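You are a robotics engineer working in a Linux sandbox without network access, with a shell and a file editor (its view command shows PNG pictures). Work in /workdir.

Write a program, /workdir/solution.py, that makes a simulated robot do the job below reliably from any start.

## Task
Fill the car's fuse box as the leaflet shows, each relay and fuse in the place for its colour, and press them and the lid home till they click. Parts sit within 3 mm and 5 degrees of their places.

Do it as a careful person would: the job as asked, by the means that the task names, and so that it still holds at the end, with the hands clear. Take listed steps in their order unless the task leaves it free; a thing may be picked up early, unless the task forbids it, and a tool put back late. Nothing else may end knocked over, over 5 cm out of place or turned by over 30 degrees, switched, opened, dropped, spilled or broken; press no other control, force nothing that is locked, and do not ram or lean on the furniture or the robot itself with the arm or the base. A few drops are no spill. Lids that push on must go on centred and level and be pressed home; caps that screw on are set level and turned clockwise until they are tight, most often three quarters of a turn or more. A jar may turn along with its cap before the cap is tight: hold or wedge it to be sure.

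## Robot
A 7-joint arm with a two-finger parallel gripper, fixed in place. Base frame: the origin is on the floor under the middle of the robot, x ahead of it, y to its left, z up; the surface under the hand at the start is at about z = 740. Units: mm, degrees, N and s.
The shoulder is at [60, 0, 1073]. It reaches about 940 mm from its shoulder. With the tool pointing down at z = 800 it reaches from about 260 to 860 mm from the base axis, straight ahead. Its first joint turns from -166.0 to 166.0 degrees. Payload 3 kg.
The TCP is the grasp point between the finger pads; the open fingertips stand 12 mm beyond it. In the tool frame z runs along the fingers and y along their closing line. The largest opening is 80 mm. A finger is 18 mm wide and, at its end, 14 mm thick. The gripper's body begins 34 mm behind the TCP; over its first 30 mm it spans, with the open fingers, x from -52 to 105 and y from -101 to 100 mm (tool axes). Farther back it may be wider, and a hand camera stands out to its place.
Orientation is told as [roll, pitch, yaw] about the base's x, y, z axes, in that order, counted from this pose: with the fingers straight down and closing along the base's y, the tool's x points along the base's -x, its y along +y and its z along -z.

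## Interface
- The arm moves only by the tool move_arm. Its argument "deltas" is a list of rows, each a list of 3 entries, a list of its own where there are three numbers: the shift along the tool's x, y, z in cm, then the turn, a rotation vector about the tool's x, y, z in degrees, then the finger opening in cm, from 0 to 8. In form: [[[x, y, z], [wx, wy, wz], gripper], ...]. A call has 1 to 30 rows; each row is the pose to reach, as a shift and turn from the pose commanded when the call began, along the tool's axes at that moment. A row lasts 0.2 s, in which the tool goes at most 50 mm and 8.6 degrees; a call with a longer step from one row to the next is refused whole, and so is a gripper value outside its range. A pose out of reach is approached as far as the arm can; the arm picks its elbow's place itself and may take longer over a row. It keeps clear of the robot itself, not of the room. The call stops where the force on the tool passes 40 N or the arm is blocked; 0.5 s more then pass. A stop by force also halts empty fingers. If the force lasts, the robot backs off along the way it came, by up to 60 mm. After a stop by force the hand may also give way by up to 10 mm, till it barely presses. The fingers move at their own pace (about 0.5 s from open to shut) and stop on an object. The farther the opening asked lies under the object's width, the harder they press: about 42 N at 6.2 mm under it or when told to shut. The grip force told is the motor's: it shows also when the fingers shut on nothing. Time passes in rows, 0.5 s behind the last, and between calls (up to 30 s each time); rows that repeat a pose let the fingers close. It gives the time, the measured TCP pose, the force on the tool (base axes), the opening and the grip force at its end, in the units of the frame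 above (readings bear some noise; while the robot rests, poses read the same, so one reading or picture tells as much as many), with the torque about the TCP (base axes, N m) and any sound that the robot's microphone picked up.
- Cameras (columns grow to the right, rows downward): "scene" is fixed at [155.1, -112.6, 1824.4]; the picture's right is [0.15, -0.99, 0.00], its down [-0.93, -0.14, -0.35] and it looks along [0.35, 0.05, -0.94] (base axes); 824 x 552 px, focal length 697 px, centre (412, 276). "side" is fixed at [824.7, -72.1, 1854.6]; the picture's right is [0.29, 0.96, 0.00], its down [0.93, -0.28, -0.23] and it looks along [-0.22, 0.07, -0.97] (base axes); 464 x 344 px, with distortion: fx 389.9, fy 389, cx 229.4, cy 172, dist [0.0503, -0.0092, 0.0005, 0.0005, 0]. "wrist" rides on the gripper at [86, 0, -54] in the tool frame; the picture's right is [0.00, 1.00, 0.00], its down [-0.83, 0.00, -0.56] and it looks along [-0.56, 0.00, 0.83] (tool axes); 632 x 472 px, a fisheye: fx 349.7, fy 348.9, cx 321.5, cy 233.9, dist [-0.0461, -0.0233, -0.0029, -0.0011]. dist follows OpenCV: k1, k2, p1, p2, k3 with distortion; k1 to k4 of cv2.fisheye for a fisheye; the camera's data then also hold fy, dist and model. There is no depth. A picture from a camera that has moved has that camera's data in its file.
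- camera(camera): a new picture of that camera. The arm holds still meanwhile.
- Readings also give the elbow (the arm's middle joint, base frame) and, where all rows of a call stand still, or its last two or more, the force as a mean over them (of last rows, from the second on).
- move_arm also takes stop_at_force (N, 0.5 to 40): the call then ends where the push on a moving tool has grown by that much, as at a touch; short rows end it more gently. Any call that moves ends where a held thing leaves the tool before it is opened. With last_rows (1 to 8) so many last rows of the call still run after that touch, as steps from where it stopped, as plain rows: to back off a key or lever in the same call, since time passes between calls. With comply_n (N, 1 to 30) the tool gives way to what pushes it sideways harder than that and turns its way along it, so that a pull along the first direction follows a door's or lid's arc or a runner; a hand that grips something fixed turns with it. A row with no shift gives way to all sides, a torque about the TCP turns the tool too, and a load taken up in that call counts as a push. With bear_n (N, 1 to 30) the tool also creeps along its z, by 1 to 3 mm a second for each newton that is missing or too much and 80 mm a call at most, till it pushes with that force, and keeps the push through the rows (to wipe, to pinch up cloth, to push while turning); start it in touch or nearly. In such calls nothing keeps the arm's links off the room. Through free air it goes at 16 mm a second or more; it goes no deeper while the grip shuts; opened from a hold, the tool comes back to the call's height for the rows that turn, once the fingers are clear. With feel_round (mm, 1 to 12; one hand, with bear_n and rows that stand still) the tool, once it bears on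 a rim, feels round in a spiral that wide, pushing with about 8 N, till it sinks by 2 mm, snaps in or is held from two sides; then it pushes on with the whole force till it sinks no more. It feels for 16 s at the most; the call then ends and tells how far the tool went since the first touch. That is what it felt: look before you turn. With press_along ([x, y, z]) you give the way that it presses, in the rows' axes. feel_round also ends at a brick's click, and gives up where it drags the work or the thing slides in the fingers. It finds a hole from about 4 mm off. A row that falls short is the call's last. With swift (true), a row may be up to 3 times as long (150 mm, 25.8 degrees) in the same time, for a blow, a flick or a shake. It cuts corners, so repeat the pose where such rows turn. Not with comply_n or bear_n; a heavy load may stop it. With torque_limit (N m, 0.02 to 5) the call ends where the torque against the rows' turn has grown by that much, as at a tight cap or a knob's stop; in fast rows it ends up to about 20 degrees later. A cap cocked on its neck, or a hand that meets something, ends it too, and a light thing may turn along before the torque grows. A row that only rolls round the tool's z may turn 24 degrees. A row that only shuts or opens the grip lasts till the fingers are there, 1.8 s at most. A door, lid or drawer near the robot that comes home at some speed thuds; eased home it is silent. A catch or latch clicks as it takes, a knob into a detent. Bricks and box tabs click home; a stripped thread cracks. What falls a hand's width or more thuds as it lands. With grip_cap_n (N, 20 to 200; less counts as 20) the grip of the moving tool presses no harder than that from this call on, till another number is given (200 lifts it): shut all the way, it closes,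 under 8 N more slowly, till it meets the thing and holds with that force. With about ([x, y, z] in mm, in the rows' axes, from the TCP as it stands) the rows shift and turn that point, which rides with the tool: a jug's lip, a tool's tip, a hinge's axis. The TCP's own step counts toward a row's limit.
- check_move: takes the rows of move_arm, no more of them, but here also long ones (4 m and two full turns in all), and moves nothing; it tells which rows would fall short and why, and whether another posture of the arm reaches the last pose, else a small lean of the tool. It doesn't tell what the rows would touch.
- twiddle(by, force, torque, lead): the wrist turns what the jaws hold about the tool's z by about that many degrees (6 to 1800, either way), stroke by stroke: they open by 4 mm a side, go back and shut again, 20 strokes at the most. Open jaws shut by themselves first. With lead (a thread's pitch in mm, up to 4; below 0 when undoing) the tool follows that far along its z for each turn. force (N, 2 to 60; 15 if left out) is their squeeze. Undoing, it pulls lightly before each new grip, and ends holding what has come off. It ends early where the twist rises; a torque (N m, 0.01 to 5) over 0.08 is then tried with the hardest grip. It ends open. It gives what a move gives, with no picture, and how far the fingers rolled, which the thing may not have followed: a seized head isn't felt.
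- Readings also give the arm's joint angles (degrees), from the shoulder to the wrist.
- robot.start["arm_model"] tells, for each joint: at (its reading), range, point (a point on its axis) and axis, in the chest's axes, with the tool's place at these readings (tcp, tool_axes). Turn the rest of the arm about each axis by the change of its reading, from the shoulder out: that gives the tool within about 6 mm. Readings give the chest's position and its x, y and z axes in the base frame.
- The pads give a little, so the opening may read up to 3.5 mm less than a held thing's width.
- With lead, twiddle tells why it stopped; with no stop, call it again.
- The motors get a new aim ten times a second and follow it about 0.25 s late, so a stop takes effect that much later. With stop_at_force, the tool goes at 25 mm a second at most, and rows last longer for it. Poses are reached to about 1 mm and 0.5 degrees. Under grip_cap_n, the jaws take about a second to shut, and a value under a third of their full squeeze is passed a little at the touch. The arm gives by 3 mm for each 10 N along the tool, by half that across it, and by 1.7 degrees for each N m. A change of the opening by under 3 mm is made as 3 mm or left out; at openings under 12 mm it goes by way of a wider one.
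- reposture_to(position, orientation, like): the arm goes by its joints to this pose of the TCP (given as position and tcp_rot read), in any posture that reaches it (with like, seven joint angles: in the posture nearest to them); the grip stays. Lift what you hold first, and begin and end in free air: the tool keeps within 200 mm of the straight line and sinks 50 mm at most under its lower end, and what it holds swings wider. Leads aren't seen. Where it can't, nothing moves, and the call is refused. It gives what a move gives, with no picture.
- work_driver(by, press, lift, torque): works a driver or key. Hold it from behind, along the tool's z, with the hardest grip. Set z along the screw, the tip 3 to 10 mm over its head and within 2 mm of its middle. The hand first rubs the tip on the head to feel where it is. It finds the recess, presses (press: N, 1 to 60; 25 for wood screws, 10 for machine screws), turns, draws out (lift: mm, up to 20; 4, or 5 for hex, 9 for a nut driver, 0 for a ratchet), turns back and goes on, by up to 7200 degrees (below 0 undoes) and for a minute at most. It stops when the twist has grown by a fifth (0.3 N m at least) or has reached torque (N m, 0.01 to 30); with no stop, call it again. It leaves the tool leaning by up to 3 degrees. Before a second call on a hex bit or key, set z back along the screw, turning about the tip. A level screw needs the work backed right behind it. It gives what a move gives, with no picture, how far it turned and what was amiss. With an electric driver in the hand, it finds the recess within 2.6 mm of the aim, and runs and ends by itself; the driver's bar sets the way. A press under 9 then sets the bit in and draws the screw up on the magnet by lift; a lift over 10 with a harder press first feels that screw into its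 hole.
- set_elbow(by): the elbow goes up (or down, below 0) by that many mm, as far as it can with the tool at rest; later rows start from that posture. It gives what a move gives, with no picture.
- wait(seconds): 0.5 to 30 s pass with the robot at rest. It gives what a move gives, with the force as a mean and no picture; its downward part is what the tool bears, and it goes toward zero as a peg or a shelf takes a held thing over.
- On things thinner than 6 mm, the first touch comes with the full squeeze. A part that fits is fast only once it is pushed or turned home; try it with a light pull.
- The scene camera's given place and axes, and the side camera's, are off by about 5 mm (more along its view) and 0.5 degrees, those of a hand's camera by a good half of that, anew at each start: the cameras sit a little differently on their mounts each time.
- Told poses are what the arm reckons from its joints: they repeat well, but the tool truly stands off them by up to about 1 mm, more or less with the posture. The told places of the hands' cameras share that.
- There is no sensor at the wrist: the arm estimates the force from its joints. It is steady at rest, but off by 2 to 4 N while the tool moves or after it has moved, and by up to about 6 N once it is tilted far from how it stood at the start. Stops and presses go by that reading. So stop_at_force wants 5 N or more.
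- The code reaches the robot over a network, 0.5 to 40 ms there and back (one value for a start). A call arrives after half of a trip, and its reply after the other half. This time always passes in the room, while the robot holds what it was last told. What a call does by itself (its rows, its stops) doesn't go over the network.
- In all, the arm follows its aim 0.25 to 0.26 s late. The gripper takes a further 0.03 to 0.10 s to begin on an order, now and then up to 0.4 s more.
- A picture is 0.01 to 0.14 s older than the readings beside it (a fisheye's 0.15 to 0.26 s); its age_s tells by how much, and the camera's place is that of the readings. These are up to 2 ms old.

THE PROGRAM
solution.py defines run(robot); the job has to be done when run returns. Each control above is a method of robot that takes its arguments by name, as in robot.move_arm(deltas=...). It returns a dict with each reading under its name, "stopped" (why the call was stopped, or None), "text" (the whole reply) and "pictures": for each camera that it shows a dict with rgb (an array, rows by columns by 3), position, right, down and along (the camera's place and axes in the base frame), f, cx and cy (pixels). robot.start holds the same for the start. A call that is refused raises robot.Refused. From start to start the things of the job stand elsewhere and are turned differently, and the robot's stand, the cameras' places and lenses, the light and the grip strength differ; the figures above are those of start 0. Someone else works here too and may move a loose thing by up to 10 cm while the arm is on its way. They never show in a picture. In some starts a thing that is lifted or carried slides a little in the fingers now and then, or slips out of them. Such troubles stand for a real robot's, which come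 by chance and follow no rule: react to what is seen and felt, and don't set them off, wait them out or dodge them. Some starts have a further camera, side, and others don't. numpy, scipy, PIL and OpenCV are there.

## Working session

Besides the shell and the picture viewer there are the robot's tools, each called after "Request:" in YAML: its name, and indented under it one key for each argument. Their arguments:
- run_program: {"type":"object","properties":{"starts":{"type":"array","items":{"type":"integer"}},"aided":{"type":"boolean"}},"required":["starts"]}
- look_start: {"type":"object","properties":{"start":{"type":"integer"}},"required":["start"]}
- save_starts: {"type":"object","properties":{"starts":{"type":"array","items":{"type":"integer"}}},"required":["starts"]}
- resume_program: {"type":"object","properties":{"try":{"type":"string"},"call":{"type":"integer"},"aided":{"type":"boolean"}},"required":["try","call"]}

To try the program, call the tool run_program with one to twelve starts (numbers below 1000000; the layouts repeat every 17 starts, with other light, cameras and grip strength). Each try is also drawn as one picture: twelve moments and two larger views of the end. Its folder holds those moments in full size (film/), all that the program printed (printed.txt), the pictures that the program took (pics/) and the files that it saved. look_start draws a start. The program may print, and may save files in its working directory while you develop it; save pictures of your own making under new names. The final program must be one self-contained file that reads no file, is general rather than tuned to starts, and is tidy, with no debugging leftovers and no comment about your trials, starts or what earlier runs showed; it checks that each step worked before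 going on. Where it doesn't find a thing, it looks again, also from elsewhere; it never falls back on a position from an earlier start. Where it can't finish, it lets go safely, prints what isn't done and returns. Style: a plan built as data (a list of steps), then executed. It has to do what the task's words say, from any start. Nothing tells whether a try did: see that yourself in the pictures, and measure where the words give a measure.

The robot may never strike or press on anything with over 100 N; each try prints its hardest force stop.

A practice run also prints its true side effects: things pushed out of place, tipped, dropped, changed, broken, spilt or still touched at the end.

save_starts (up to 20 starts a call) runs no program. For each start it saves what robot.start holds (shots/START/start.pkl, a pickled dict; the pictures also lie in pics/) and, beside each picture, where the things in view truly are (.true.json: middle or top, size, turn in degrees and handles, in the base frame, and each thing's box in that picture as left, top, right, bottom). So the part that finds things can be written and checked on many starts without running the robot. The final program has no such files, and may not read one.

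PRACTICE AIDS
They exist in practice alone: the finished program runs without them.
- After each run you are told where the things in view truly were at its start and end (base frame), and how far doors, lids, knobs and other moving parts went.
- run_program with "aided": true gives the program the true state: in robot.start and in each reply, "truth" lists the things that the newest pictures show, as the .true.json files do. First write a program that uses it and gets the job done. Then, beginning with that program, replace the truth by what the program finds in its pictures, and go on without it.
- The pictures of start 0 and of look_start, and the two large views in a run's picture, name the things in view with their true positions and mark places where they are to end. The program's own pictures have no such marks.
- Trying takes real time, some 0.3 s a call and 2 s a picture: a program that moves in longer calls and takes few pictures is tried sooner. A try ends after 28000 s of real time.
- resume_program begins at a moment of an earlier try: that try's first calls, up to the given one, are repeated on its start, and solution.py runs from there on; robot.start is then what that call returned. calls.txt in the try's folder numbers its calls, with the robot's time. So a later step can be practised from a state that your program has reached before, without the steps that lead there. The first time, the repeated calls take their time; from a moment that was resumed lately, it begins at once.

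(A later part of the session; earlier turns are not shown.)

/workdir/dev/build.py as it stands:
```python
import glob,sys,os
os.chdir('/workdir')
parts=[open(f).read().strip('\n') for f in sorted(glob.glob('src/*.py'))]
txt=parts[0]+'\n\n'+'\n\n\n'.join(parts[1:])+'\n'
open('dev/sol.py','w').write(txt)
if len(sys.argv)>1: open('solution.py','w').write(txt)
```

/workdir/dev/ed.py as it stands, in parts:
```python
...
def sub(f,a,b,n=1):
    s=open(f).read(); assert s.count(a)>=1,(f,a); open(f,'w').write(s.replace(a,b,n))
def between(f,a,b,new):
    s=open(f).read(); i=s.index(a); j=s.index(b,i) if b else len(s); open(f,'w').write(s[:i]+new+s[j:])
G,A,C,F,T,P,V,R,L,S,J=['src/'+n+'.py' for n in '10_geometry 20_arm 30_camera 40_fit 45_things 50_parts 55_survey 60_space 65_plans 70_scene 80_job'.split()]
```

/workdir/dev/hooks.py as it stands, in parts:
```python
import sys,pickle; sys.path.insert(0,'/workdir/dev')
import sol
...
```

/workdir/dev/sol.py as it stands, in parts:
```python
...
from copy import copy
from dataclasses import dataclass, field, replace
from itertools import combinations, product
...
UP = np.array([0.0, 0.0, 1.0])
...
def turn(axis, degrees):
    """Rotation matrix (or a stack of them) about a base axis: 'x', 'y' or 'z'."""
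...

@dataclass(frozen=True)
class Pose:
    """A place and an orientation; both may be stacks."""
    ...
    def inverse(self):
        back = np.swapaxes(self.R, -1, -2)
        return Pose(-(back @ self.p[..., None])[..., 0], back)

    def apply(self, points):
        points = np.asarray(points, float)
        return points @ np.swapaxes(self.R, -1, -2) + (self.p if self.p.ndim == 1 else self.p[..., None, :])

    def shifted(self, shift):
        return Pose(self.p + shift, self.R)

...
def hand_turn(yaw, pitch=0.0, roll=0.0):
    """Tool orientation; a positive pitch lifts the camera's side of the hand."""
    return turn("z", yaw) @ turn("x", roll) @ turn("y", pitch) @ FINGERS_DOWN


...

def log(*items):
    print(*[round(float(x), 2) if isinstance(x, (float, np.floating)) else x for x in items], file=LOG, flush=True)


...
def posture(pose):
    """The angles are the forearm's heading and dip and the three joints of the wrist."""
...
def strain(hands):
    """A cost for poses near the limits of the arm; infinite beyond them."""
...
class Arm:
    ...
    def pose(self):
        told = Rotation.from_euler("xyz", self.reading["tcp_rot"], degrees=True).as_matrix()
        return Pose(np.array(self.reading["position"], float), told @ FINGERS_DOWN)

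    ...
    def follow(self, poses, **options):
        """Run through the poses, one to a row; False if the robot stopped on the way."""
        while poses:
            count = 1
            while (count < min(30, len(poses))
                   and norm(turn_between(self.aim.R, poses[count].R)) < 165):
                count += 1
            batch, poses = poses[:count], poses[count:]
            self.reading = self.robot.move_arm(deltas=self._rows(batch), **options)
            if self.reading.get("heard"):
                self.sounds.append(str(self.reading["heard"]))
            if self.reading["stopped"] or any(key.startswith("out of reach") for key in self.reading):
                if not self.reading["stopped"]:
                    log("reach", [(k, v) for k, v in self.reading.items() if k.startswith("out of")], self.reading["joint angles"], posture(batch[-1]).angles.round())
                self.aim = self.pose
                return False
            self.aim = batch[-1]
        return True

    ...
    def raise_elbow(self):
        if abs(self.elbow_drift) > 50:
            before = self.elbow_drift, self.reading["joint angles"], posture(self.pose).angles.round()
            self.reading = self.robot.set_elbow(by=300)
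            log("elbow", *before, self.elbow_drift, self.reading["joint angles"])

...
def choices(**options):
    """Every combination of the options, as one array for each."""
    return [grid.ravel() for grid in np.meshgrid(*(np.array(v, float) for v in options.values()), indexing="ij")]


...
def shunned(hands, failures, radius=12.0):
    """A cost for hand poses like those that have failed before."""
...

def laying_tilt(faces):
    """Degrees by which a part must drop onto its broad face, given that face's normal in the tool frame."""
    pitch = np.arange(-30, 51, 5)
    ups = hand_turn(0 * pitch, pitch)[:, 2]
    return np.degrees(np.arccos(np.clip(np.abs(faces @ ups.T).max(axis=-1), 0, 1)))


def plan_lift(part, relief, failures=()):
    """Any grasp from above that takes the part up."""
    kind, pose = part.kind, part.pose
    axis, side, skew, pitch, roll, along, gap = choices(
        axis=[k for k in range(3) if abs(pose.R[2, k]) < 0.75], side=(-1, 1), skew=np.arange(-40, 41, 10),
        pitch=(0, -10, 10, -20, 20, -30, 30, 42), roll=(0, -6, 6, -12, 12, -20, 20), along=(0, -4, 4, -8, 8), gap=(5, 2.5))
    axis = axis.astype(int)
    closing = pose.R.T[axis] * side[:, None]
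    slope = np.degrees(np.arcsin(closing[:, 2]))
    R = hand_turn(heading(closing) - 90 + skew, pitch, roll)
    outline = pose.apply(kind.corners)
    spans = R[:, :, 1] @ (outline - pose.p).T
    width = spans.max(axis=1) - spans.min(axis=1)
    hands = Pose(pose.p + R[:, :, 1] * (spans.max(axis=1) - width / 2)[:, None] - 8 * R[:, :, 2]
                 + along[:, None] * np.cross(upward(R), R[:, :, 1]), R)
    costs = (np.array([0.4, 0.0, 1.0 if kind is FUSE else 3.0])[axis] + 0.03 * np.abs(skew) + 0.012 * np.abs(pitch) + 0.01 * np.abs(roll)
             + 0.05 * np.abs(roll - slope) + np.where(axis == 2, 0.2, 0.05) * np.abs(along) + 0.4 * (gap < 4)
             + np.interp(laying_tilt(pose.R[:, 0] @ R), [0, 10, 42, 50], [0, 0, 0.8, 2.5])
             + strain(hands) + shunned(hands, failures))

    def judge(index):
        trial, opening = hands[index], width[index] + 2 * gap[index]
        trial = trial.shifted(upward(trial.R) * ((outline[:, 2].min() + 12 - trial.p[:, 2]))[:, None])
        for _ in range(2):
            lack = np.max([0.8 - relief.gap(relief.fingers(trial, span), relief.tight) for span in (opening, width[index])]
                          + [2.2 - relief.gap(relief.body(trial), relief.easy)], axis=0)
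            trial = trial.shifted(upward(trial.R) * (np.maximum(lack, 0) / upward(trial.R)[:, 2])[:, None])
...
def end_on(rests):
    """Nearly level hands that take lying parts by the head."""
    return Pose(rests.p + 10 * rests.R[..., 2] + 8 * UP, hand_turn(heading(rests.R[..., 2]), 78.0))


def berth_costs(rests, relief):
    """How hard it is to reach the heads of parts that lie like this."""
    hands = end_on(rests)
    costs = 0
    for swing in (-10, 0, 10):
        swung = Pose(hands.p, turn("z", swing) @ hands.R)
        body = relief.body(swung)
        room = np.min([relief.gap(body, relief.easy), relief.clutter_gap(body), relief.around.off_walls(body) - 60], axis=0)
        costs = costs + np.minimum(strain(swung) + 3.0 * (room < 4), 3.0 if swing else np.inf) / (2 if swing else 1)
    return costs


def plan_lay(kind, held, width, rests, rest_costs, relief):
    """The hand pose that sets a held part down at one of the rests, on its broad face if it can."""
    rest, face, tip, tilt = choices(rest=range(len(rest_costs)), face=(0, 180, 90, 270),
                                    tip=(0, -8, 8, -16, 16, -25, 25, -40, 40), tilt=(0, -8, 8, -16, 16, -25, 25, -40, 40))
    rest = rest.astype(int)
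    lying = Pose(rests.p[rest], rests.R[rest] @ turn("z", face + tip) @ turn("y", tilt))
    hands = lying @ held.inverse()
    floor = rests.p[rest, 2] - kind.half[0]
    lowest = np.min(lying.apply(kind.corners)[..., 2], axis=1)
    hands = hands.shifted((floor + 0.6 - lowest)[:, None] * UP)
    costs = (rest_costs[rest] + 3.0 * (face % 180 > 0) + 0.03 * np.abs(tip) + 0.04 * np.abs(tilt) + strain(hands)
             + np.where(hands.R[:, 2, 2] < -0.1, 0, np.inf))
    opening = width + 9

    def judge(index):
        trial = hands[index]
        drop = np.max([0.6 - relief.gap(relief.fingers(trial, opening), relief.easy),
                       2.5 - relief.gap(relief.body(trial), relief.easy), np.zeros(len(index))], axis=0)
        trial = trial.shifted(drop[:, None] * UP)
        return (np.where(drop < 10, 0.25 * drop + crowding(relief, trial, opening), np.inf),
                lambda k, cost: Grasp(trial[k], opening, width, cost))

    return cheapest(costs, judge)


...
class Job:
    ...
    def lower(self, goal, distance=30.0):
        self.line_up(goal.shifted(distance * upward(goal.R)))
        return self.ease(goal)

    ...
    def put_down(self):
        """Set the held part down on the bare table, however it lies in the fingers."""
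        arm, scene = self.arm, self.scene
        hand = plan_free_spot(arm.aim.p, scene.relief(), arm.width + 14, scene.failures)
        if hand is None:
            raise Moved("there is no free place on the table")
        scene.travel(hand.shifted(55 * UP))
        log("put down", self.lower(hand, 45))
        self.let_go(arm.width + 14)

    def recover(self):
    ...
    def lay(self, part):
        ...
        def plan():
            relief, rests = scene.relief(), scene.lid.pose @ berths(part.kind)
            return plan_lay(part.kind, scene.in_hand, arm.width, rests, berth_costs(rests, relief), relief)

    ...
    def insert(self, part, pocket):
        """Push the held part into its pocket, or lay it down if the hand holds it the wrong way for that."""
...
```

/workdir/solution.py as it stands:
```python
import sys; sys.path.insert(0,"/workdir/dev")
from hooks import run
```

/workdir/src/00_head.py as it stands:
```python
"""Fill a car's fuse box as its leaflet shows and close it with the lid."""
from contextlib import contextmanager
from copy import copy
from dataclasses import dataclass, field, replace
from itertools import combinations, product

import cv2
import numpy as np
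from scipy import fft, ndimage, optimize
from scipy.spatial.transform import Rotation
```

```bash
cd /workdir; cat dev/lg.sh; dev/lg.sh 023_start21 41 50 'zzz' 170; echo; dev/lg.sh 023_start27 70 75 'zzz' 170; echo;  dev/lg.sh 023_start28 48 53 'zzz' 170
```

```text
#!/bin/bash
# lg.sh run fromview toview [exclude-regex] [width]
awk -v a=$2 -v b=$3 '/^view/{v=$2} v>=a && v<=b {print}' /workdir/runs/$1/log.txt | grep -v "${4:-^zzz}" | sed 's/  */ /g; s/array(//g' | cut -c1-${5:-130}
view 41 [462.1 190.1 914.3] [ 1. -0. -0.] t 460.6 elbow 4 q [ 6 -2 20 148 1 34 24] [-0. 34. 25.]
view 42 [479.2 167.1 856.8] [-45. 78. -0.] t 464.9 elbow -44 q [-13 40 15 112 39 94 27] [46. 99. 22.]
check lid 326 0.7 [ 1.34 -0.05 0. ] -0.37
measure black relay 2 0.73 [457.24 189.71 798.34] [ 1.1 -0.38 0.57] [-1. -0. -0.]
take black relay 200.0 0.47 [-45. 78. 0.] short 0.0 off [ 0.31 -0.63 0.36]
 width 27.4 for 28.0 [ 0.2 -4.8 -0.2]
elbow -62.65 [9.4, 14.3, 45.1, 145.9, 2.5, 19.7, -71.6] [ 58. 65. 28. 23. -90.] -20.47 [38.7, 10.5, 18.5, 145.1, 20.3, 21.2, -84.9]
view 43 [309.8 401.9 854.8] [123. -12. -0.] t 486.2 elbow -21 q [ 39 11 19 145 20 21 -85] [ 28. 23. -90.]
 held black relay 0.65 [-9.92 -0.01 10.64] [-9.73 -0.01 0.65] [-0.24 6.04 0.84] 0.22
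view 44 [476.2 494.2 828.2] [-116. -18. -0.] t 496.1 elbow -50 q [ 35 47 20 86 -19 69 -182] [ -4. 67. -190.]
check box 294 0.59 [0.12 0.14 0. ] -0.2
 box 0.64 [-0.12 -0.25 -0.13] [-0.05 -0.18 -0.02]
 held black relay 0.5 [-8.11 1.13 11.25] [1.8 1.14 0.61] [-0.83 -1.37 -2.02] 0.03
insert black relay [-117. -18. -0.] [476.47 493.63 805. ]
 touch 8 5.9 [-2.1 -0.7 0. ]
 push [ 0.73 1.27 13.5 ] [ 5.9 12.7 19.1]
 push [ 0.73 1.37 12.5 ] [ 5. 11.2 20.2]
 push [ 0.83 1.57 12.1 ] [ 5.7 12.6 23.5]
 push [0.13 0.67 8.6 ] [ 7.7 13.8 21.5]
 push [0.43 0.77 6.1 ] [ 8.2 14.2 21.9]
 push [0.53 1.17 4.9 ] [ 9.2 16. 25. ]
 push [0.53 1.27 4.5 ] [10.1 17.1 25.7]
 push [-0.27 0.87 -0.5 ] [12. 18.9 21.2]
 push [-0.27 0.87 -0.7 ] [10.1 16.5 26.7]
 regrip 27.6
 push [ 0.03 -0.13 2.8 ] [-0.2 -3.7 6.3]
 push [ 0.13 -0.03 2.7 ] [-1.3 -5.2 11. ]
 push [ 0.13 -0.03 2.7 ] [-2.3 -6.5 15. ]
 push [0.33 0.17 2.5 ] [-2.3 -5.9 20.2]
 push [0.53 0.67 1.9 ] [-2.9 -7.2 23.9]
 push [0.63 0.97 1.4 ] [ 0.2 -5.1 24.9]
 push [0.93 1.17 1.1 ] [-0.4 -5.6 28.1]
 push [0.93 1.57 0.2 ] [ 0.9 -4.4 30.4]
 push [ 1.03 1.67 -1. ] [ 0.5 -3.6 33.9]
 push [ 1.03 1.67 -1. ] [ 0.8 -2.8 37.5]
 push [ 1.03 1.67 -1. ] [ 0. -3.9 34.2]
 regrip 27.6
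 push [0.63 0.47 2.7 ] [-0.8 -2.5 4.4]
 push [0.63 0.47 2.7 ] [-0.6 -2.4 10. ]
 push [0.63 0.47 2.7 ] [-1.8 -3.8 14.2]
 push [0.73 0.67 2.5 ] [-3.6 -5.9 20.4]
 push [0.63 0.87 1.9 ] [-3.1 -5.6 24. ]
 push [0.73 1.07 1.5 ] [-3.2 -4.6 27. ]
 push [0.83 1.47 1. ] [-1.1 -5.2 29.7]
 push [0.83 1.77 0.2 ] [-0.5 -4.2 31.3]
 push [1.63 1.37 1.7 ] [-1.2 -4.8 1.3]
 push [1.43 1.57 1. ] [-0.5 -3.2 3.6]
 push [ 1.03 1.37 -0.1 ] [ 0.8 -1.4 5.4]
 push [ 0.83 1.47 -0.7 ] [-0.3 -3.2 10.5]
 push [ 0.83 1.37 -0.7 ] [ 0.2 -2.2 13.9]
 push [ 0.83 1.37 -0.7 ] [ 0.8 -1.3 17.4]
 push [ 0.83 1.37 -0.8 ] [ 0.4 -1. 22.9]
 push [ 0.83 1.37 -0.8 ] [-0.7 -2.5 27. ]
 push [ 0.93 1.37 -0.9 ] [-0.6 -2. 30.8]
 push [ 0.93 1.37 -1. ] [-1.7 -3.9 35.2]
 press [ 0.93 1.37 -1. ] [-1.7 -3.9 35.2] 27.6 [] None
!!!!! the black relay did not click [478. 493.8 827.5] [-1.7 -0.9 -0.4] -54.6
elbow -53.7 [32.7, 44.1, 23.1, 85.5, -19.5, 72.4, -181.8] [ 51. 38. -3. 70. -191.] -31.18 [40.1, 42.5, 13.4, 85.6, -12.8, 71.2, -186.1]
view 45 [477.4 492.1 859.2] [-117. -20. -1.] t 580.6 elbow -31 q [ 40 44 13 84 -13 73 -186] [ -4. 72. -191.]
 held black relay 0.34 [-6.71 -1.84 17.15] [-1.29 -1.03 0.88] [-0.44 3.02 0.11] 0.0
view 46 [478.5 493. 834.7] [-117. -22. -1.] t 587.1 elbow -26 q [ 42 48 11 80 -12 75 -186] [ -4. 74. -191.]
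check box 305 0.62 [ 0.19 -0. 0. ] -0.02
 box 0.69 [-0.1 -0.14 -0.08] [-0.02 -0.16 -0.01]
 held black relay 0.39 [-6.62 -0.54 15.45] [ 0.08 1.31 -1.7 ] [-0.02 -3.13 -0.31] 0.0
insert black relay [-117. -22. -1.] [478.43 492.82 811.29]
 push [-0.03 -0.02 9.41] [-0.8 -1.6 0.5]
 push [ 0.27 -0.02 7.31] [-1. -1.3 -0.5]
 push [ 0.07 -0.22 4.81] [-0.3 -0.7 -0.6]
 push [0.17 0.08 2.61] [-1.7 -1.4 0.8]
 push [-0.03 -0.02 0.11] [-1.1 -1.5 0.8]
 push [-0.03 -0.22 -2.19] [-1.3 -2.2 0. ]
 push [-0.33 0.28 -3.79] [-2.4 -1.1 2.3]
 push [-0.33 0.98 -4.29] [-4.8 -0.8 6.8]
 push [-0.33 0.98 -4.39] [-4.1 -0.2 10.4]
 push [-0.33 1.18 -4.69] [-3.8 1.1 13.6]
 push [-0.23 1.78 -6.19] [-3.6 2.1 14.4]
 push [-0.23 1.78 -6.59] [-3.3 -1.4 18.4]
 push [-0.23 1.78 -6.69] [-3.2 -0.5 21.9]
 push [-0.23 1.78 -6.69] [-3.7 -1.5 24.1]
 regrip 27.4
 push [-0.03 2.48 -3.69] [-2.8 0.3 2.9]
 push [-0.03 2.38 -3.69] [-2.3 1.4 6.1]
 push [-0.03 2.38 -3.89] [-4. -0.6 12.5]
 push [-0.13 2.38 -3.99] [-3.9 -0.1 16. ]
 push [-0.13 2.38 -4.19] [-5.4 -1.9 20.2]
 push [-0.13 2.28 -4.29] [-5.2 -1.2 23.7]
 push [-0.43 1.48 -4.79] [-5.2 -4.3 20.3]
 push [-0.33 1.58 -4.89] [-5.6 -4.5 25.9]
 push [-0.33 1.58 -4.99] [-6.3 -5.4 28. ]
 push [-0.63 1.28 -5.09] [-7.1 -5.7 23. ]
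 push [-0.53 1.38 -5.09] [-6.8 -4.6 26.1]
 push [-0.43 1.58 -5.29] [-7.8 -5.7 30.1]
 press [-0.43 1.58 -5.29] [-7.8 -5.7 30.1] 27.4 [] None
!!!!! the black relay did not click [478. 493.7 834.3] [-0.6 -1.2 -1.3] -27.43
view 47 [478.9 493.2 861.5] [-117. -22. -1.] t 643.9 elbow -28 q [ 42 46 12 80 -13 78 -186] [ -4. 77. -191.]
 held black relay 0.4 [-10.09 -3.47 18.05] [-4.09 -1.95 -1.7 ] [ 1.13 -2.72 0.34] 0.03
elbow 68.74 [28.7, 36.4, -26.1, 115.4, 55.6, 101.1, 15.0] [ 4. 60. 46. 91. 22.] 54.5 [24.1, 35.1, -21.0, 115.8, 53.7, 98.8, 16.1]
view 48 [469.6 183.4 858.9] [-45. 71. 1.] t 655.2 elbow 54 q [ 24 35 -21 116 54 99 16] [46. 91. 21.]
 held black relay 0.42 [-9.46 -3.32 16.7 ] [ 0.64 0.15 -1.35] [-0.97 8.77 -0.06] 0.03
check lid 145 0.73 [ 0.28 -0.2 0. ] 0.1
 touch 8 5.71 [ 1.9 -2.8 1.6]
 touch 9 5.61 [ 1.6 -3. 1.2]
lay black relay 0.0 [-44. 62. 1.] short 5.61
elbow 50.75 [27.6, 30.4, -21.7, 120.2, 51.1, 89.6, 17.9] [ 7. 59. 44. 83. 23.] 11.53 [11.9, 28.3, -5.2, 121.0, 45.5, 84.4, 21.8]
view 49 [461.2 185.4 919.6] [-40. -0. 0.] t 672.0 elbow -2 q [ 31 -3 -6 148 -1 35 65] [-0. 35. 64.]
view 50 [480.1 166.2 859.7] [-45. 78. -0.] t 676.0 elbow 10 q [ 4 38 -3 111 47 101 21] [ 46. 100. 22.]
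check lid 277 0.68 [-0.24 -0.09 0. ] -0.15
measure black relay 2 0.85 [460.23 190.45 812.44] [3.34 1.3 8.68] [-0. -0. 1.]
take black relay 200.0 0.14 [-44. 0. 0.] short 0.0 off [ 0.57 -0.75 0.56]
 width 27.4 for 28.0 [-1.1 -0.2 -0.3]
!!!!! the arm stopped on its way (stopped in row 7: the held thing left the tool; the commanded pose is now the measured one) [495.2 257.7 856.5] [-1.3 0.2 0. ] 7.11

view 70 [ 376.2 -326. 851.6] [-105. 84. 0.] t 849.6 elbow 45 q [-52 47 -15 101 49 115 16] [ 42. 109. 21.]
check lid 356 0.62 [ 0.75 -0.42 0. ] -0.15
measure green fuse 2 0.72 [ 385.39 -292.98 792.89] [ 0.64 -0.56 0.14] [-1. -0. 0.]
take green fuse 200.0 0.75 [-105. 84. 0.] short 0.0 off [-0.19 -0.6 0.21]
 width 28.6 for 29.0 [3. 0.1 0.2]
view 71 [ 503. -126.5 855.5] [120. -6. -0.] t 870.6 elbow -14 q [ -31 10 14 142 3 32 -140] [ 8. 32. -143.]
 held green fuse 0.71 [-6.98 0.28 12.83] [-1.84 0.28 2.09] [0.48 1.18 0.33] 0.02
view 72 [ 582.8 -127.4 832.5] [90. -7. 0.] t 877.4 elbow -21 q [ -25 22 10 128 6 32 -111] [ 13. 33. -116.]
check box 320 0.47 [ 0.07 -0.24 0. ] 0.08
 box 0.61 [ 0.13 -0.1 -0.06] [ 0.4 -0.11 -0.03]
 held green fuse 0.61 [-6.09 -0.23 12.03] [ 0.89 -0.51 -0.8 ] [-0.31 -1.23 -0.13] 0.0
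insert green fuse [90. -7. 0.] [ 581.99 -127.84 807.47]
 push [ 0.11 -0.56 9.43] [-0.4 -0.4 0.9]
 push [0.41 0.04 8.43] [-0.4 -1.3 3.7]
 push [0.31 0.04 7.53] [ 0.3 -0.4 7.6]
 push [0.21 0.24 5.33] [ 0.2 -0.4 7.8]
 push [0.21 0.14 4.63] [-0.5 -0.3 10.1]
 push [0.31 0.34 3.73] [ 0.6 -0.9 13.6]
 push [0.31 0.34 3.63] [-1.1 -0.2 18.7]
 push [0.21 0.34 3.43] [-0.7 0. 22.5]
 push [0.21 0.34 3.43] [-1.4 0.2 24.8]
 push [0.21 0.34 3.43] [-2.1 0.4 20.8]
 push [0.21 0.44 3.33] [-2.3 0.7 27. ]
 push [0.21 0.44 3.23] [-3.1 1. 29.3]
 push [0.21 0.44 3.23] [-3. 2.9 25.4]
 push [-0.09 0.34 3.23] [-2.1 3. 29. ]
 push [-0.09 0.34 3.13] [-4. 3.7 33.7]
 press [-0.09 0.34 3.13] [-4. 3.7 33.7] 28.5 [] None
!!!!! the green fuse did not click [ 582.9 -127.6 832.2] [ 1.4 -0.6 -1.5] -22.38
view 73 [ 503.3 -129.1 856.9] [120. -7. 0.] t 918.6 elbow -14 q [ -32 11 14 141 3 34 -141] [ 8. 34. -144.]
 held green fuse 0.69 [-7.17 0.34 12.36] [-0.19 0.06 -0.47] [ 0.06 -2.68 0.15] 0.0
view 74 [ 582.7 -127.9 832.5] [91. -5. 1.] t 925.4 elbow -20 q [ -24 22 9 128 1 32 -107] [ 8. 32. -112.]
check box 364 0.49 [0.02 0.13 0. ] -0.09
 box 0.63 [-0.08 0.1 -0.39] [0.23 0.02 0.01]
 held green fuse 0.58 [-7.38 -0. 12.72] [-0.22 -0.34 0.36] [ 0.08 8.54 -0.34] 0.08
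insert green fuse [91. -4. 0.] [ 582.06 -127.2 807.14]
 push [ 0.34 0.6 10.16] [1.2 2.7 0.4]
 push [0.34 0.4 8.96] [0.7 3.7 3. ]
 push [0.44 0.3 6.06] [0.7 3.6 3.8]
 push [0.74 0.6 4.96] [-1. 4.1 7. ]
 push [0.44 0.4 4.56] [-0.4 6.4 12.1]
 push [0.34 0.3 4.26] [-2.4 6.9 16.7]
 push [0.44 0.3 3.96] [-1.7 4.9 20.1]
 push [0.44 0.3 3.76] [-2.7 5.3 22.7]
 push [0.34 0.3 3.76] [-3.5 5.5 25.2]
 push [0.24 0.3 3.76] [-1.6 4.9 20.4]
 push [0.24 0.3 3.66] [-4.1 5.7 27. ]
 push [0.14 0.4 3.46] [-5.2 5.9 29.5]
 press [-0.46 0.6 -0.24] [-0.2 2.7 9.4] 28.5 ['snap'] None
===== press the yellow fuse home
view 75 [642.1 13.3 862.7] [-63. -0. 0.] t 974.7 elbow 33 q [ 17 24 -16 120 11 36 57] [-0. 36. 65.]

view 48 [412.4 271.2 860.1] [-0. 72. -0.] t 548.4 elbow -35 q [ 14 43 13 100 20 105 22] [ 25. 107. 17.]
check lid 438 0.62 [-0.3 0.1 0. ] 0.13
measure black relay 2 0.7 [378.51 271.95 798.73] [-0.91 -0.01 -0.45] [-1. -0. 0.]
take black relay 200.0 0.68 [ 0. 72. -0.] short 0.0 off [-0.61 0.42 0.27]
 width 27.4 for 28.0 [-0.3 -3.9 -1.2]
view 49 [580.7 -22.9 854.7] [120. -18. 0.] t 567.6 elbow -42 q [ -28 22 22 125 9 46 -133] [ 20. 48. -141.]
 held black relay 0.56 [1.11 0.83 9.27] [1.53 0.83 0.32] [ 0.39 1.01 -0.15] 0.0
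elbow -57.68 [-19.2, 35.9, 23.4, 103.4, -14.8, 63.3, -168.0] [ 2. 47. 0. 62. -178.] -26.66 [-8.3, 33.9, 11.1, 103.7, -6.8, 62.2, -173.1]
view 50 [640.3 19.2 830.6] [179. -19. 0.] t 577.5 elbow -28 q [ -8 35 11 104 -7 61 -173] [ 1. 61. -178.]
check box 388 0.52 [-0.52 -1.52 0. ] 0.29
 box 0.6 [0.37 0.01 0.26] [-0.02 -0.19 -0.19]
 held black relay 0.72 [-0.4 0.52 11.62] [-1.51 -0.31 2.35] [0.43 0.78 1.05] 0.0
insert black relay [180. -19. 0.] [639.63 16.89 807.49]
 push [0.67 0.81 9.51] [-0.6 -1.7 0.1]
 push [-0.13 0.01 7.51] [-0.6 -1.5 1. ]
 push [0.07 0.01 7.41] [-1.6 -1.5 4.6]
 push [0.27 0.01 7.31] [-1.8 -1.8 10.9]
 push [0.67 0.11 7.01] [-1.1 -2.1 14.6]
 push [1.07 0.01 6.51] [ 0.7 -0.6 17.7]
 push [2.07 0.11 5.41] [ 2.4 -0.9 19.9]
 push [2.07 0.11 5.11] [ 3.2 -1. 20.9]
 push [ 2.67 -0.19 4.11] [ 4. -1. 21.5]
 push [ 2.87 -0.09 3.31] [ 6. -1.2 22.6]
 push [ 3.27 -0.09 2.81] [ 7.8 -1.5 23.4]
 push [ 3.47 -0.09 2.61] [ 6.5 -0.9 20. ]
 push [ 3.47 -0.09 2.51] [ 7.6 -1.1 23.3]
 push [ 4.17 -0.29 1.71] [10.4 -1.1 25.2]
 push [ 4.67 -0.19 0.71] [11.1 -1.4 27.4]
 push [ 4.67 -0.19 0.61] [ 9.9 -1.5 28.7]
 push [ 4.47 -0.19 0.51] [12. -1.1 24.1]
 push [ 4.57 -0.19 0.31] [ 9.9 -1.3 28.6]
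 press [ 4.77 -0.39 -0.79] [ 0.7 -1.8 2.9] 27.3 [] stopped in row 2: the force on the tool passed its limit at 40 N (the readings are from after the stop); the commanded 
!!!!! the black relay did not click [638.9 17.2 829.2] [ 0.6 -2. -1. ] -26.99
view 51 [599. -22.7 854.6] [120. -19. 0.] t 621.7 elbow -15 q [ -13 23 8 120 16 49 -138] [ 19. 50. -140.]
 held black relay 0.7 [-4.19 0.32 7.21] [-5.3 -0.51 -2.06] [ -0.4 -16.99 0.34] 0.12
view 52 [641.6 16.5 828. ] [-180. -2. -0.] t 629.2 elbow -25 q [ -9 28 10 118 -8 36 -173] [ 0. 36. -179.]
check box 396 0.58 [0.03 0.15 0. ] 0.07
 box 0.64 [ 0.27 -0.18 -0.04] [-0.27 -0.45 0.05]
 held black relay 0.67 [-3.03 0.02 7.17] [ 1.16 -0.29 -0.03] [ 0.28 0.5 -0.5 ] 0.0
insert black relay [-180. -2. -0.] [641.59 16.72 805.13]
 push [ 0.41 0.18 10.27] [ 1.2 -0.3 0.3]
 push [ 0.61 -0.02 9.17] [ 2. -0.3 2.2]
 push [0.41 0.18 7.27] [ 1.4 -0.3 3.4]
 push [0.41 0.28 5.97] [-0.2 -0.3 7.1]
 push [0.31 0.18 5.37] [ 0.6 -0.6 11.1]
 push [0.31 0.08 4.87] [ 0. 0.9 12.9]
 push [ 0.21 -0.02 1.97] [ 3.2 1.1 11.7]
 push [ 0.41 -0.22 0.67] [ 2.2 -0.5 12.7]
 press [ 0.41 -0.22 0.67] [ 2.2 -0.5 12.7] 27.4 ['snap'] None
===== press the green relay home
elbow 69.98 [0.6, 25.7, -34.1, 117.5, 21.1, 42.9, -9.0] [-33. 49. 0. 41. 5.] 52.15 [-6.8, 23.9, -26.4, 117.8, 15.7, 41.8, -5.6]
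view 53 [ 559.2 -317.5 890.6] [-37. 0. 0.] t 663.4 elbow 52 q [ -7 24 -26 118 16 42 -6] [ 0. 41. 5.]
elbow 52.13 [-6.8, 23.9, -26.4, 117.8, 15.7, 41.8, -5.7] [-32. 50. 0. 41. 5.] 52.13 [-6.8, 23.9, -26.4, 117.8, 15.7, 41.8, -5.7]
```

```bash
cd /workdir; cat dev/ed.py; cat > /tmp/e1.py <<'EOF'
import sys; sys.path.insert(0,'/workdir/dev')
from ed import *
between(L,'def laying_tilt(faces):','def plan_lift(','''def laying_cost(turns):
    """How hard it is to set parts down on a broad face or on the pins, given their turns in the tool frame."""
    def tilt(normals, pitch, either_side):
        cosines = normals @ hand_turn(0 * pitch, pitch)[:, 2].T
        return np.degrees(np.arccos(np.clip((np.abs(cosines) if either_side else cosines).max(axis=-1), 0, 1)))

    return np.minimum(np.interp(tilt(turns[..., 0], np.arange(-30, 51, 5), True), [0, 10, 42, 50], [0, 0, 0.8, 2.5]),
                      np.interp(tilt(turns[..., 2], np.arange(-30, 76, 5), False), [0, 15, 25], [0.9, 1.5, 2.5]))


''')
sub(L,'''             + np.interp(laying_tilt(pose.R[:, 0] @ R), [0, 10, 42, 50], [0, 0, 0.8, 2.5])
             + strain(hands) + shunned(hands, failures))''','''             + laying_cost(np.swapaxes(R, 1, 2) @ pose.R) + strain(hands) + shunned(hands, failures))''')
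sub(L,'''def berth_costs(rests, relief):
    """How hard it is to reach the heads of parts that lie like this."""
    hands = end_on(rests)
    costs = 0
''','''def berth_costs(rests, relief, failures=()):
    """How hard it is to reach the heads of parts that lie like this."""
    hands = end_on(rests)
    costs = shunned(hands, failures, 25)
''')
between(L,'def plan_lay(','    opening = width + 9','''def plan_lay(kind, held, width, rests, rest_costs, relief):
    """The hand pose that sets a held part down at one of the rests: on a broad face, on its pins or else on edge."""
    sides = np.vstack([turn("z", np.array([0, 180])), turn("y", -90) @ turn("z", np.array([90, 270])),
                       turn("z", np.array([90, 270]))])
    slants = (0, -8, 8, -16, 16, -25, 25, -40, 40)
    rest, side, tip, tilt = choices(rest=range(len(rest_costs)), side=range(6), tip=slants, tilt=slants)
    rest, side = rest.astype(int), side.astype(int)
    lying = Pose(rests.p[rest], rests.R[rest] @ turn("z", tip) @ turn("y", tilt) @ sides[side])
    hands = lying @ held.inverse()
    floor = rests.p[rest, 2] - kind.half[0]
    lowest = np.min(lying.apply(kind.corners)[..., 2], axis=1)
    hands = hands.shifted((floor + 0.6 - lowest)[:, None] * UP)
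    costs = (rest_costs[rest] + np.array([0.0, 1.5, 5.0])[side // 2] + 0.03 * np.abs(tip)
             + np.where(side // 2 == 1, 0.13, 0.04) * np.abs(tilt) + strain(hands)
             + np.where(hands.R[:, 2, 2] < -0.1, 0, np.inf))
''')
sub(J,'berth_costs(rests, relief), relief)','berth_costs(rests, relief, scene.failures), relief)')
EOF
python3 /tmp/e1.py; python3 dev/build.py; grep -n "laying" src/*.py; grep -n "" runs/023_start21/calls.txt | sed -n '1,5p'; grep -c "" runs/023_start21/calls.txt; grep "^view 8[0-9]" runs/023_start21/log.txt | cut -c1-80
```

```text
import os; os.chdir('/workdir')
def sub(f,a,b,n=1):
    s=open(f).read(); assert s.count(a)>=1,(f,a); open(f,'w').write(s.replace(a,b,n))
def between(f,a,b,new):
    s=open(f).read(); i=s.index(a); j=s.index(b,i) if b else len(s); open(f,'w').write(s[:i]+new+s[j:])
G,A,C,F,T,P,V,R,L,S,J=['src/'+n+'.py' for n in '10_geometry 20_arm 30_camera 40_fit 45_things 50_parts 55_survey 60_space 65_plans 70_scene 80_job'.split()]
src/65_plans.py:70:def laying_cost(turns):
src/65_plans.py:97:             + laying_cost(np.swapaxes(R, 1, 2) @ pose.R) + strain(hands) + shunned(hands, failures))
1:1 1.0 s move_arm
2:2 1.0 s camera
3:3 3.0 s move_arm
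4:4 3.7 s move_arm
5:5 3.7 s camera
1378
view 80 [517.9 396.6 870. ] [-144.    0.    0.] t 955.7 elbow -40 q [  23   27  
view 81 [523.4 400.6 854.6] [90. -0.  0.] t 960.9 elbow 8 q [ 44  28  -3 114   3
view 82 [540.5 406.2 867.3] [16.  0. -0.] t 983.5 elbow 44 q [ 58  31 -19 109  1
view 83 [533.9 404.8 825.2] [149.   0.  -0.] t 989.2 elbow -21 q [  33   33    8
view 84 [357.3 286.7 841.5] [136.  -0.  -0.] t 1005.6 elbow -5 q [ 36   6   8 15
view 85 [457.5 196.2 918.3] [81.  1.  0.] t 1030.5 elbow -1 q [ 32  -3  -6 148  
view 86 [455.6 189.4 875. ] [-45.  -0.  -0.] t 1036.0 elbow 2 q [ 30   3  -5 149
view 87 [435.  168.6 845.9] [135.  -0.   0.] t 1057.8 elbow 0 q [  25    5    0 
view 88 [441.8 171.  918.8] [20.  0. -0.] t 1075.0 elbow 3 q [ 19  -7   5 152   
view 89 [435.4 169.  875.5] [135.   0.   0.] t 1080.2 elbow 1 q [  24   -1    0 
```

```bash
cd /workdir; cat dev/t28.py; cat dev/d.py
```

```text
from d import *
run='020_start22'; S,T,P,V,wood=survey_views(run,1); S=Surroundings(V,wood,T)
v=rview(run,102); p=min(v.parts,key=lambda p:norm(p.pose.p-[206,824,746])); print(p.pose.p,p.pose.R)
sc=Scene(None,[p]); sc.around=S; sc.things={t.name:t for t in v.things}
rel=sc.relief(without=p)
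t=time.time(); g=plan_lift(p,rel); d=plan_drag(p,rel); print(describe(g,p),describe(d,p),reach(p.pose.p),time.time()-t)
for pitch in range(-40,45,10):
    print(pitch,[round(float(posture(Pose(p.pose.p+6*UP,hand_turn(azimuth(p.pose.p)+y,pitch)))[1])) for y in range(-120,200,30)], [round(float(posture(Pose(p.pose.p+6*UP,hand_turn(azimuth(p.pose.p)+y,pitch)))[3])) for y in (0,180)])
import sys,pickle,time; sys.path.insert(0,'/workdir/dev')
import numpy as np, cv2
np.set_printoptions(precision=2,suppress=True,linewidth=170)
def load(i): return pickle.load(open(f'/workdir/data/{i}.pkl','rb'))
def tr(D,n): return [t for t in D['truth'] if n in t['name']]
def save(p,im,gamma=1):
    im=np.asarray(im)
    if im.dtype!=np.uint8: im=np.clip(im,0,255).astype(np.uint8)
    if gamma!=1: im=(255*(im/255.)**gamma).astype(np.uint8)
    cv2.imwrite('/workdir/v/'+p,np.ascontiguousarray(im[...,::-1]) if im.ndim==3 else im)
def grid(ims,n):
    ims=list(ims)
    while len(ims)%n: ims.append(ims[0]*0)
    return np.vstack([np.hstack(ims[i:i+n]) for i in range(0,len(ims),n)])
from sol import *
def hand_of(v): return Pose(np.array(v['position'],float),Rotation.from_euler('xyz',v['tcp_rot'],degrees=True).as_matrix()@FINGERS_DOWN)
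def crop(view,P,half=32,n=160):
    "virtual pinhole crop centred on P"
    d=unit(P-view.camera.p); r=unit(np.cross(d,-view.camera.R[:,1])*-1); r=unit(-view.camera.R[:,0]-d*dot(-view.camera.R[:,0],d)); dn=np.cross(d,r)
    a=(np.arange(n)+.5)/n*2*half-half
    pts=P+a[None,:,None]*r+a[:,None,None]*dn
    im=cv2.remap(view.rgb,view.project(pts).astype(np.float32),None,cv2.INTER_CUBIC)
    def to(Q):
        q=Q-view.camera.p; q=q*(dot(P-view.camera.p,d)/dot(q,d))[...,None]+view.camera.p-P
        return np.stack([dot(q,r),dot(q,dn)],-1)/(2*half)*n+n/2-.5
    return im,to
def orth(view,pose,z,w,h,res):
    a=(np.arange(int(w/res))+.5)*res-w/2; b=-((np.arange(int(h/res))+.5)*res-h/2)
    P=np.stack(np.broadcast_arrays(a[None,:],b[:,None],z),-1).astype(float)
    return cv2.remap(view.rgb,view.project(pose.apply(P)).astype(np.float32),None,cv2.INTER_CUBIC)
def tpose(t): return flat_pose(t['centre'][0],t['centre'][1],t['yaw'])
def wviews(D,tags=('survey','close','away','start')):
    out=[]
    for v in D['views']:
        t=v['tag'] if isinstance(v['tag'],str) else v['tag'][0]
        if v['name']=='wrist' and t in tags:
            w=View(v['pic'],hand_of(v),v['opening']); w.tag=v['tag']; w.kind=t; out.append(w)
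    return out
NO=Pose(np.zeros(3),np.eye(3))
def draw(im,view,shape,pose,col=(255,0,255),k=1,to=None):
    vis=shape.visible(pose.inverse().apply(view.camera.p)); P=pose.apply(shape.points[vis])
    for u in (to(P) if to else (view.project(P)+.5)*k-.5): cv2.circle(im,(int(u[0]*16),int(u[1]*16)),12,col,-1,cv2.LINE_AA,4)
def face_fit(shape,blocks,items,span=1.5):
    "items: (pose,view). per-face offsets"
    rows=[];rhs=[];W=[]; n=len(blocks)*6
    for pose,view in items:
        m=match_edges(shape,pose,view,span)
        if not m: continue
        base=m.misses(pose); J=np.zeros((len(base),n))
        for f in range(2):
            nrm=shape.faces[m.index,f].copy(); own=shape.owner[m.index]
            flat=np.array([blocks[o][0][2]==blocks[o][1][2] for o in own])
            if f==0:
                t=shape.tangents[m.index]; side=np.cross(t,UP); c=np.array([(blocks[o][0]+blocks[o][1])/2 for o in own])
                side*=np.sign(dot(side,m.points-c))[:,None]; nrm[flat]=side[flat]
            ax=np.abs(nrm).argmax(1); sg=nrm[np.arange(len(ax)),ax]>0
            d=dot(view.project(pose.apply(m.points+.1*np.abs(nrm)))-m.targets,m.normals)-base
            J[np.arange(len(ax)),own*6+sg*3+ax]+=d/.1
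        rows.append(J); rhs.append(base); W.append(m.clarity**2)
    J=np.vstack(rows); b=np.concatenate(rhs); w0=np.concatenate(W); x=np.zeros(n)
    for it in range(6):
        w=w0/(1+((b+J@x)/1.2)**2)**2; H=(J.T*w)@J; x=-np.linalg.solve(H+np.eye(n)*3,(J.T*w)@b)
    for k,(lo,hi) in enumerate(blocks):
        l,h=lo+x[6*k:6*k+3],hi+x[6*k+3:6*k+6]; print(k,'size',h-l,'mid',((l+h)/2)[:2],'z',round(l[2],2),round(h[2],2),'n',np.diag(H)[6*k:6*k+6].astype(int))
def calibrated(i,tags=('survey','close','away','start')):
    D=load(i); V=wviews(D,tags); m=Pose(*pickle.load(open('/workdir/data/mounts.pkl','rb'))[i])
    for v in V: v.camera=v.told@m
    th=[Thing(n,s,tpose(tr(D,n)[0])) for n,s in (('fuse box',BOX),('fuse stand',FUSE_STAND),('relay stand',RELAY_STAND)) if tr(D,n)]
    return D,V,th
def tparts(D):
    out=[]
    for t in D['truth']:
        if t['name'].endswith(('fuse','relay')) and not any(o['name']==t['name'] and norm(np.array(o['centre'])-t['centre'])<12 for o in out): out.append(t)
    return out
def woodof(V,box):
    rng=np.random.default_rng(0); G=np.c_[box[:2]+rng.uniform(-300,300,(600,2)),np.full(600,740)]
    cols=[]
    for v in V:
        u=v.project(G); ok=sample(v.clear,u)>0; cols.append(sample(v.smooth,u)[ok])
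    return np.median(np.vstack(cols),0)
def kind_of(t): return FUSE if t['name'].endswith('fuse') else RELAY
def bbox_centre(kind,pose): return pose.apply([0,0,(kind.half[2]-kind.tip)/2])
def tile(view,kind,pose,txt='',n=140):
    im,to=crop(view,pose.p,n=n); im=(255*(im/255.)**.7).astype(np.uint8); draw(im,view,kind.shape,pose,to=to,col=(0,255,255)); cv2.putText(im,txt,(2,11),0,.38,(255,255,255),1); return im
def world(i):
    S,T,P=pickle.load(open(f'/workdir/data/w{i}.pkl','rb')); sh={'fuse box':BOX,'fuse stand':FUSE_STAND,'relay stand':RELAY_STAND,'lid':LID}
    return S,[Thing(n,sh[n],Pose(p,R)) for n,p,R in T],[Part(FUSE if n.endswith('fuse') else RELAY,n.split()[0],Pose(p,R),sc) for n,p,R,sc,_ in P]
def describe(g,part):
    if g is None: return 'NONE'
    if isinstance(g,Drag): return f'D c{g.cost:.1f} {g.shift[:2].round()} p{hand_angles(g.hand.R)[1]:.0f}'
    y,p,r=hand_angles(g.hand.R); c=part.pose.R.T@g.hand.R[:,1]; k=np.abs(c).argmax()
    return f"{'xyz'[k]} c{g.cost:.1f} sk{np.degrees(np.arccos(min(1,abs(c[k])))):.0f} p{p:.0f} r{r:.0f} gap{(g.opening-g.width)/2:.0f}"
def rview(run,n):
    import glob
    r=pickle.load(open(glob.glob(f'/workdir/runs/{run}/view{n:03d}.pkl')[0],'rb')); r['pic']['rgb']=cv2.imdecode(r['pic']['rgb'],1)
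    v=View(r['pic'],Pose(*r['hand']),r['opening']); v.camera=v.told@Pose(*r['mount']); v.r=r
    sh={n:s for n,s,_ in FIXTURES+[("lid",LID,0)]}; v.things=[Thing(k,sh[k],Pose(*p)) for k,p in r['things'].items()]; v.held=r['held']; v.in_hand=r['in_hand'] and Pose(*r['in_hand']); v.wood=r['wood']
    v.parts=[Part(FUSE if n.endswith('fuse') else RELAY,n.split()[0],Pose(*p)) for n,p in r['parts'] if p]
    return v
def nviews(run):
    import glob
    return len(glob.glob(f'/workdir/runs/{run}/view*.pkl'))
def rworld(run,k=0):
    import glob
    f=sorted(glob.glob(f'/workdir/runs/{run}/world*.pkl'))[k]; S,T,P=pickle.load(open(f,'rb')); n=int(f[-7:-4])
    sh={'fuse box':BOX,'fuse stand':FUSE_STAND,'relay stand':RELAY_STAND,'lid':LID}
    return S,[Thing(a,sh[a],Pose(p,R)) for a,p,R in T],[Part(FUSE if a.endswith('fuse') else RELAY,a.split()[0],Pose(p,R),sc) for a,p,R,sc,_ in P],n
def survey_views(run,k=0,count=11):
    S,T,P,n=rworld(run,k); nx=rview(run,n); V=[rview(run,j) for j in range(max(0,n-count),n)]
    for v in V: v.camera=v.told@Pose(*nx.r['mount'])
    return S,T,P,V,nx.wood
```

```bash
cd /workdir; cat >> dev/hooks.py <<'EOF'
exec(open('/workdir/dev/mode.py').read())
EOF
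echo "sol.PLAN=[PLAN[0],PLAN[5]]" > dev/mode.py; awk '$2>980 && $2<992' runs/023_start21/calls.txt
```

```text
724 982.8 s move_arm
725 983.5 s move_arm
726 983.6 s camera
727 988.5 s move_arm
728 989.2 s move_arm
729 989.2 s camera
730 991.2 s move_arm
```

Request:
resume_program:
  try: "023_start21"
  call: 729
  aided: true

```text
start 21: the program ran to its end; ended at 1226 s after 169 calls; force stops 1, the hardest at 40 N; side effects: none; picture: runs/024_start21/film.png
truly, at the start (base frame, mm): fuse box middle [459.0, 528.0, 765.0], turned -117.0 degrees; blue fuse middle [315.0, 739.0, 767.0], turned -45.0 degrees; orange fuse middle [238.0, 661.0, 747.0], turned -146.0 degrees; yellow fuse middle [406.0, 716.0, 747.0], turned -141.0 degrees; green fuse middle [376.0, 766.0, 744.0], turned -176.0 degrees; yellow fuse middle [231.0, 774.0, 749.0], turned 143.0 degrees; red fuse middle [197.0, 683.0, 744.0], turned 19.0 degrees; green fuse middle [338.0, 611.0, 768.0], turned -135.0 degrees; orange fuse middle [381.0, 634.0, 749.0], turned -45.0 degrees; white relay middle [752.0, 238.0, 758.0], turned -40.0 degrees; black relay middle [555.0, 378.0, 750.0], turned 29.0 degrees; blue relay middle [647.0, 457.0, 756.0], turned 135.0 degrees; black relay middle [728.0, 151.0, 750.0], turned 142.0 degrees; green relay middle [651.0, 276.0, 768.0], turned -45.0 degrees; clear lid middle [812.0, 354.0, 779.0], turned 160.0 degrees; relay stand middle [704.0, 329.0, 750.0], turned -45.0 degrees
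truly, at the end (base frame, mm): fuse box middle [459.0, 528.0, 765.0], turned -117.0 degrees; blue fuse middle [315.0, 739.0, 767.0], turned -45.0 degrees; orange fuse middle [238.0, 661.0, 747.0], turned -146.0 degrees; yellow fuse middle [406.0, 716.0, 747.0], turned -141.0 degrees; green fuse middle [376.0, 766.0, 744.0], turned -176.0 degrees; yellow fuse middle [231.0, 774.0, 749.0], turned 143.0 degrees; red fuse middle [197.0, 683.0, 744.0], turned 19.0 degrees; green fuse middle [338.0, 611.0, 768.0], turned -135.0 degrees; orange fuse middle [381.0, 634.0, 749.0], turned -45.0 degrees; white relay middle [518.0, 574.0, 793.0], turned -117.0 degrees; black relay middle [472.0, 483.0, 792.0], turned 63.0 degrees; blue relay middle [488.0, 514.0, 793.0], turned -117.0 degrees; black relay middle [503.0, 544.0, 793.0], turned -117.0 degrees; green relay middle [456.0, 453.0, 793.0], turned -117.0 degrees; clear lid middle [422.0, 252.0, 772.0], turned -30.0 degrees; relay stand middle [703.0, 329.0, 750.0], turned -45.0 degrees
Done.
```

```bash
cd /workdir; dev/lg.sh 024_start21 10 40 'push\|^check' 170 | tail -32
```

```text
 touch 8 3.29 [-0.7 -0.6 1.1]
park [420.88 251.73 740. ] 150.0 short 0.0
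===== press the green relay home
view 15 [529.2 400.8 869.7] [-145. -0. 0.] t 1100.7 elbow -18 q [ 33 28 8 112 -6 41 -171] [ -0. 41. -174.]
view 16 [534.7 404.7 854.9] [120. 0. 0.] t 1105.1 elbow 19 q [ 48 30 -8 110 6 40 -84] [ -0. 40. -79.]
measure green relay 2 0.6 [534.02 405.12 754.15] [-0.68 0.38 -0.08] [-0. 1. -0.]
 touch 8 6.75 [-1.6 -1. 0.5]
 touch 9 6.85 [-0.2 -0.5 0.9]
drag green relay 1.92 [15.32 12.86 0. ] [150. 0. 0.] short 6.85
 dragged [15. 12. 2.9] [-3.4 -2. 6.8] None
view 17 [541.2 418.7 870. ] [155. 0. 0.] t 1127.2 elbow -1 q [ 41 30 0 108 0 42 -114] [ 0. 42. -114.]
elbow 93.11 [71.9, 39.7, -33.8, 105.6, 30.6, 43.9, 54.0] [41. 51. -0. 39. 73.] 35.78 [53.2, 34.6, -13.6, 106.5, 11.9, 40.3, 65.2]
view 18 [547.4 415.1 839.8] [-32. 0. 0.] t 1136.0 elbow 36 q [ 53 35 -14 106 12 40 65] [ 0. 40. 73.]
measure green relay 2 0.67 [549.21 417.01 754.78] [1.7 1.09 0.63] [-0. 1. -0.]
take green relay 200.0 2.22 [-34. 0. 0.] short 0.0 off [-0.21 -0.01 0.07]
 width 19.3 for 20.0 [-0.5 -0.8 -0.1]
view 19 [339.1 264.7 859.4] [149. 82. -0.] t 1156.9 elbow 16 q [ 82 24 -8 145 -73 83 -12] [-75. 86. -12.]
 held green relay 0.72 [ 0.49 0.9 10.43] [0.67 0.9 0.81] [-0.12 -0.11 -0.1 ] 0.0
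elbow 59.02 [26.8, 57.1, -21.1, 86.5, 54.5, 119.9, 18.2] [ 10. 52. 43. 111. 25.] 41.84 [22.1, 55.6, -15.0, 87.2, 51.0, 117.0, 20.0]
lay green relay 2.54 [-30. 82. -0.] short 0.0
view 20 [499.2 235.9 929.8] [-56. 0. -0.] t 1178.3 elbow 17 q [ 66 5 -37 137 5 39 81] [-0. 39. 84.]
view 21 [485.6 247.9 896.9] [60. 0. -8.] t 1183.5 elbow 21 q [ 61 7 -30 141 -8 29 -21] [-15. 30. -16.]
measure green relay 2 0.72 [498.34 239.67 812.31] [ 2.36 -2.66 -1.44] [0. 0. 1.]
take green relay 200.0 0.14 [59. 0. 0.] short 0.0 off [ 0.56 0.33 -0.01]
 width 27.4 for 28.0 [-0.1 0.1 -1. ]
view 22 [536.3 373.5 854.3] [63. 0. 0.] t 1195.9 elbow 42 q [ 56 29 -18 115 14 39 -34] [ 0. 38. -25.]
 held green relay 0.78 [0.04 0.71 8.79] [-0.52 0.71 -0.2 ] [0.31 1.58 0.07] 0.0
view 23 [457.2 452.9 830.3] [63. -2. 0.] t 1202.7 elbow 39 q [ 64 30 -15 116 15 33 -24] [ 1. 33. -15.]
 box 0.51 [0.12 0.43 0.24] [-0.32 0.53 -0.01]
 held green relay 0.7 [0.74 0.31 8.49] [ 0.71 -0.41 -0.31] [-0.12 -0.03 0.46] 0.0
insert green relay [63. -1. 0.] [456.86 453.41 806.21]
 press [-0.46 -0.21 1.89] [-0.2 -1.7 11.4] 27.4 ['snap'] None
```

```bash
cd /workdir; cat > /tmp/e2.py <<'EOF'
import sys; sys.path.insert(0,'/workdir/dev')
from ed import *
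between(A,'def log(*items):','@dataclass\nclass Posture','')
sub(A,'''                if not self.reading["stopped"]:
''','''                if not self.reading["stopped"]:  # dev
''')
sub(A,'''posture(self.pose).angles.round()
            self.reading = self.robot.set''','''posture(self.pose).angles.round()  # dev
            self.reading = self.robot.set''')
sub(J,'''        log("put down", self.lower(hand, 45))
''','''        self.lower(hand, 45)
        log("put down", arm.pose.p)
''')
sub('src/00_head.py','dataclass, field, replace','dataclass, replace')
EOF
python3 /tmp/e2.py; grep -n "field(" src/*.py; cat > dev/build.py <<'EOF'
import glob,sys,os,ast,re
os.chdir('/workdir')
parts=[open(f).read().strip('\n') for f in sorted(glob.glob('src/*.py'))]
txt=parts[0]+'\n\n'+'\n\n\n'.join(parts[1:])+'\n'
LOG='''
def log(*items):
    print(*[round(float(x), 2) if isinstance(x, (float, np.floating)) else x for x in items], file=LOG, flush=True)
LOG = open("log.txt", "a")
np.set_printoptions(precision=2, suppress=True, linewidth=200, legacy="1.25")
'''
open('dev/sol.py','w').write(txt+LOG)
drop=set()
for node in ast.walk(ast.parse(txt)):
    if isinstance(node,ast.Expr) and isinstance(node.value,ast.Call) and getattr(node.value.func,'id','')=='log':
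        drop|=set(range(node.lineno,node.end_lineno+1))
final=''.join(l for k,l in enumerate(txt.splitlines(True),1) if k not in drop and not l.rstrip().endswith('# dev'))
compile(final,'final','exec'); open('dev/final.py','w').write(final)
if sys.argv[1:]==['final']: open('solution.py','w').write(final)
if sys.argv[1:]==['dev']: open('solution.py','w').write('import sys; sys.path.insert(0,"/workdir/dev")\nfrom hooks import run\n')
EOF
echo "" > dev/mode.py; python3 dev/build.py final; grep -n "log(" solution.py; wc solution.py; python3 -m pyflakes solution.py 2>&1 | head; awk 'length>120' solution.py | wc -l
```

```text
src/55_survey.py:37:def edge_field(grid, views, z):
src/55_survey.py:66:    field = ndimage.gaussian_filter(edge_field(grid, views, TABLE + top + 6 * (shape is LID)), 0.7)
617:# Each colour as a stretch in the plane of log(red / green) and log(blue / green), both taken
632:    logs = np.log(rgb / wood + 0.03).astype(np.float32)
687:        logs = np.log(rgb + 25)
889:        gx, gy = (cv2.Sobel(np.log(rgb + 25), -1, dx, 1 - dx, scale=1 / 8) for dx in (1, 0))
  2154  12485 104980 solution.py
python3.13: No module named pyflakes
23
```

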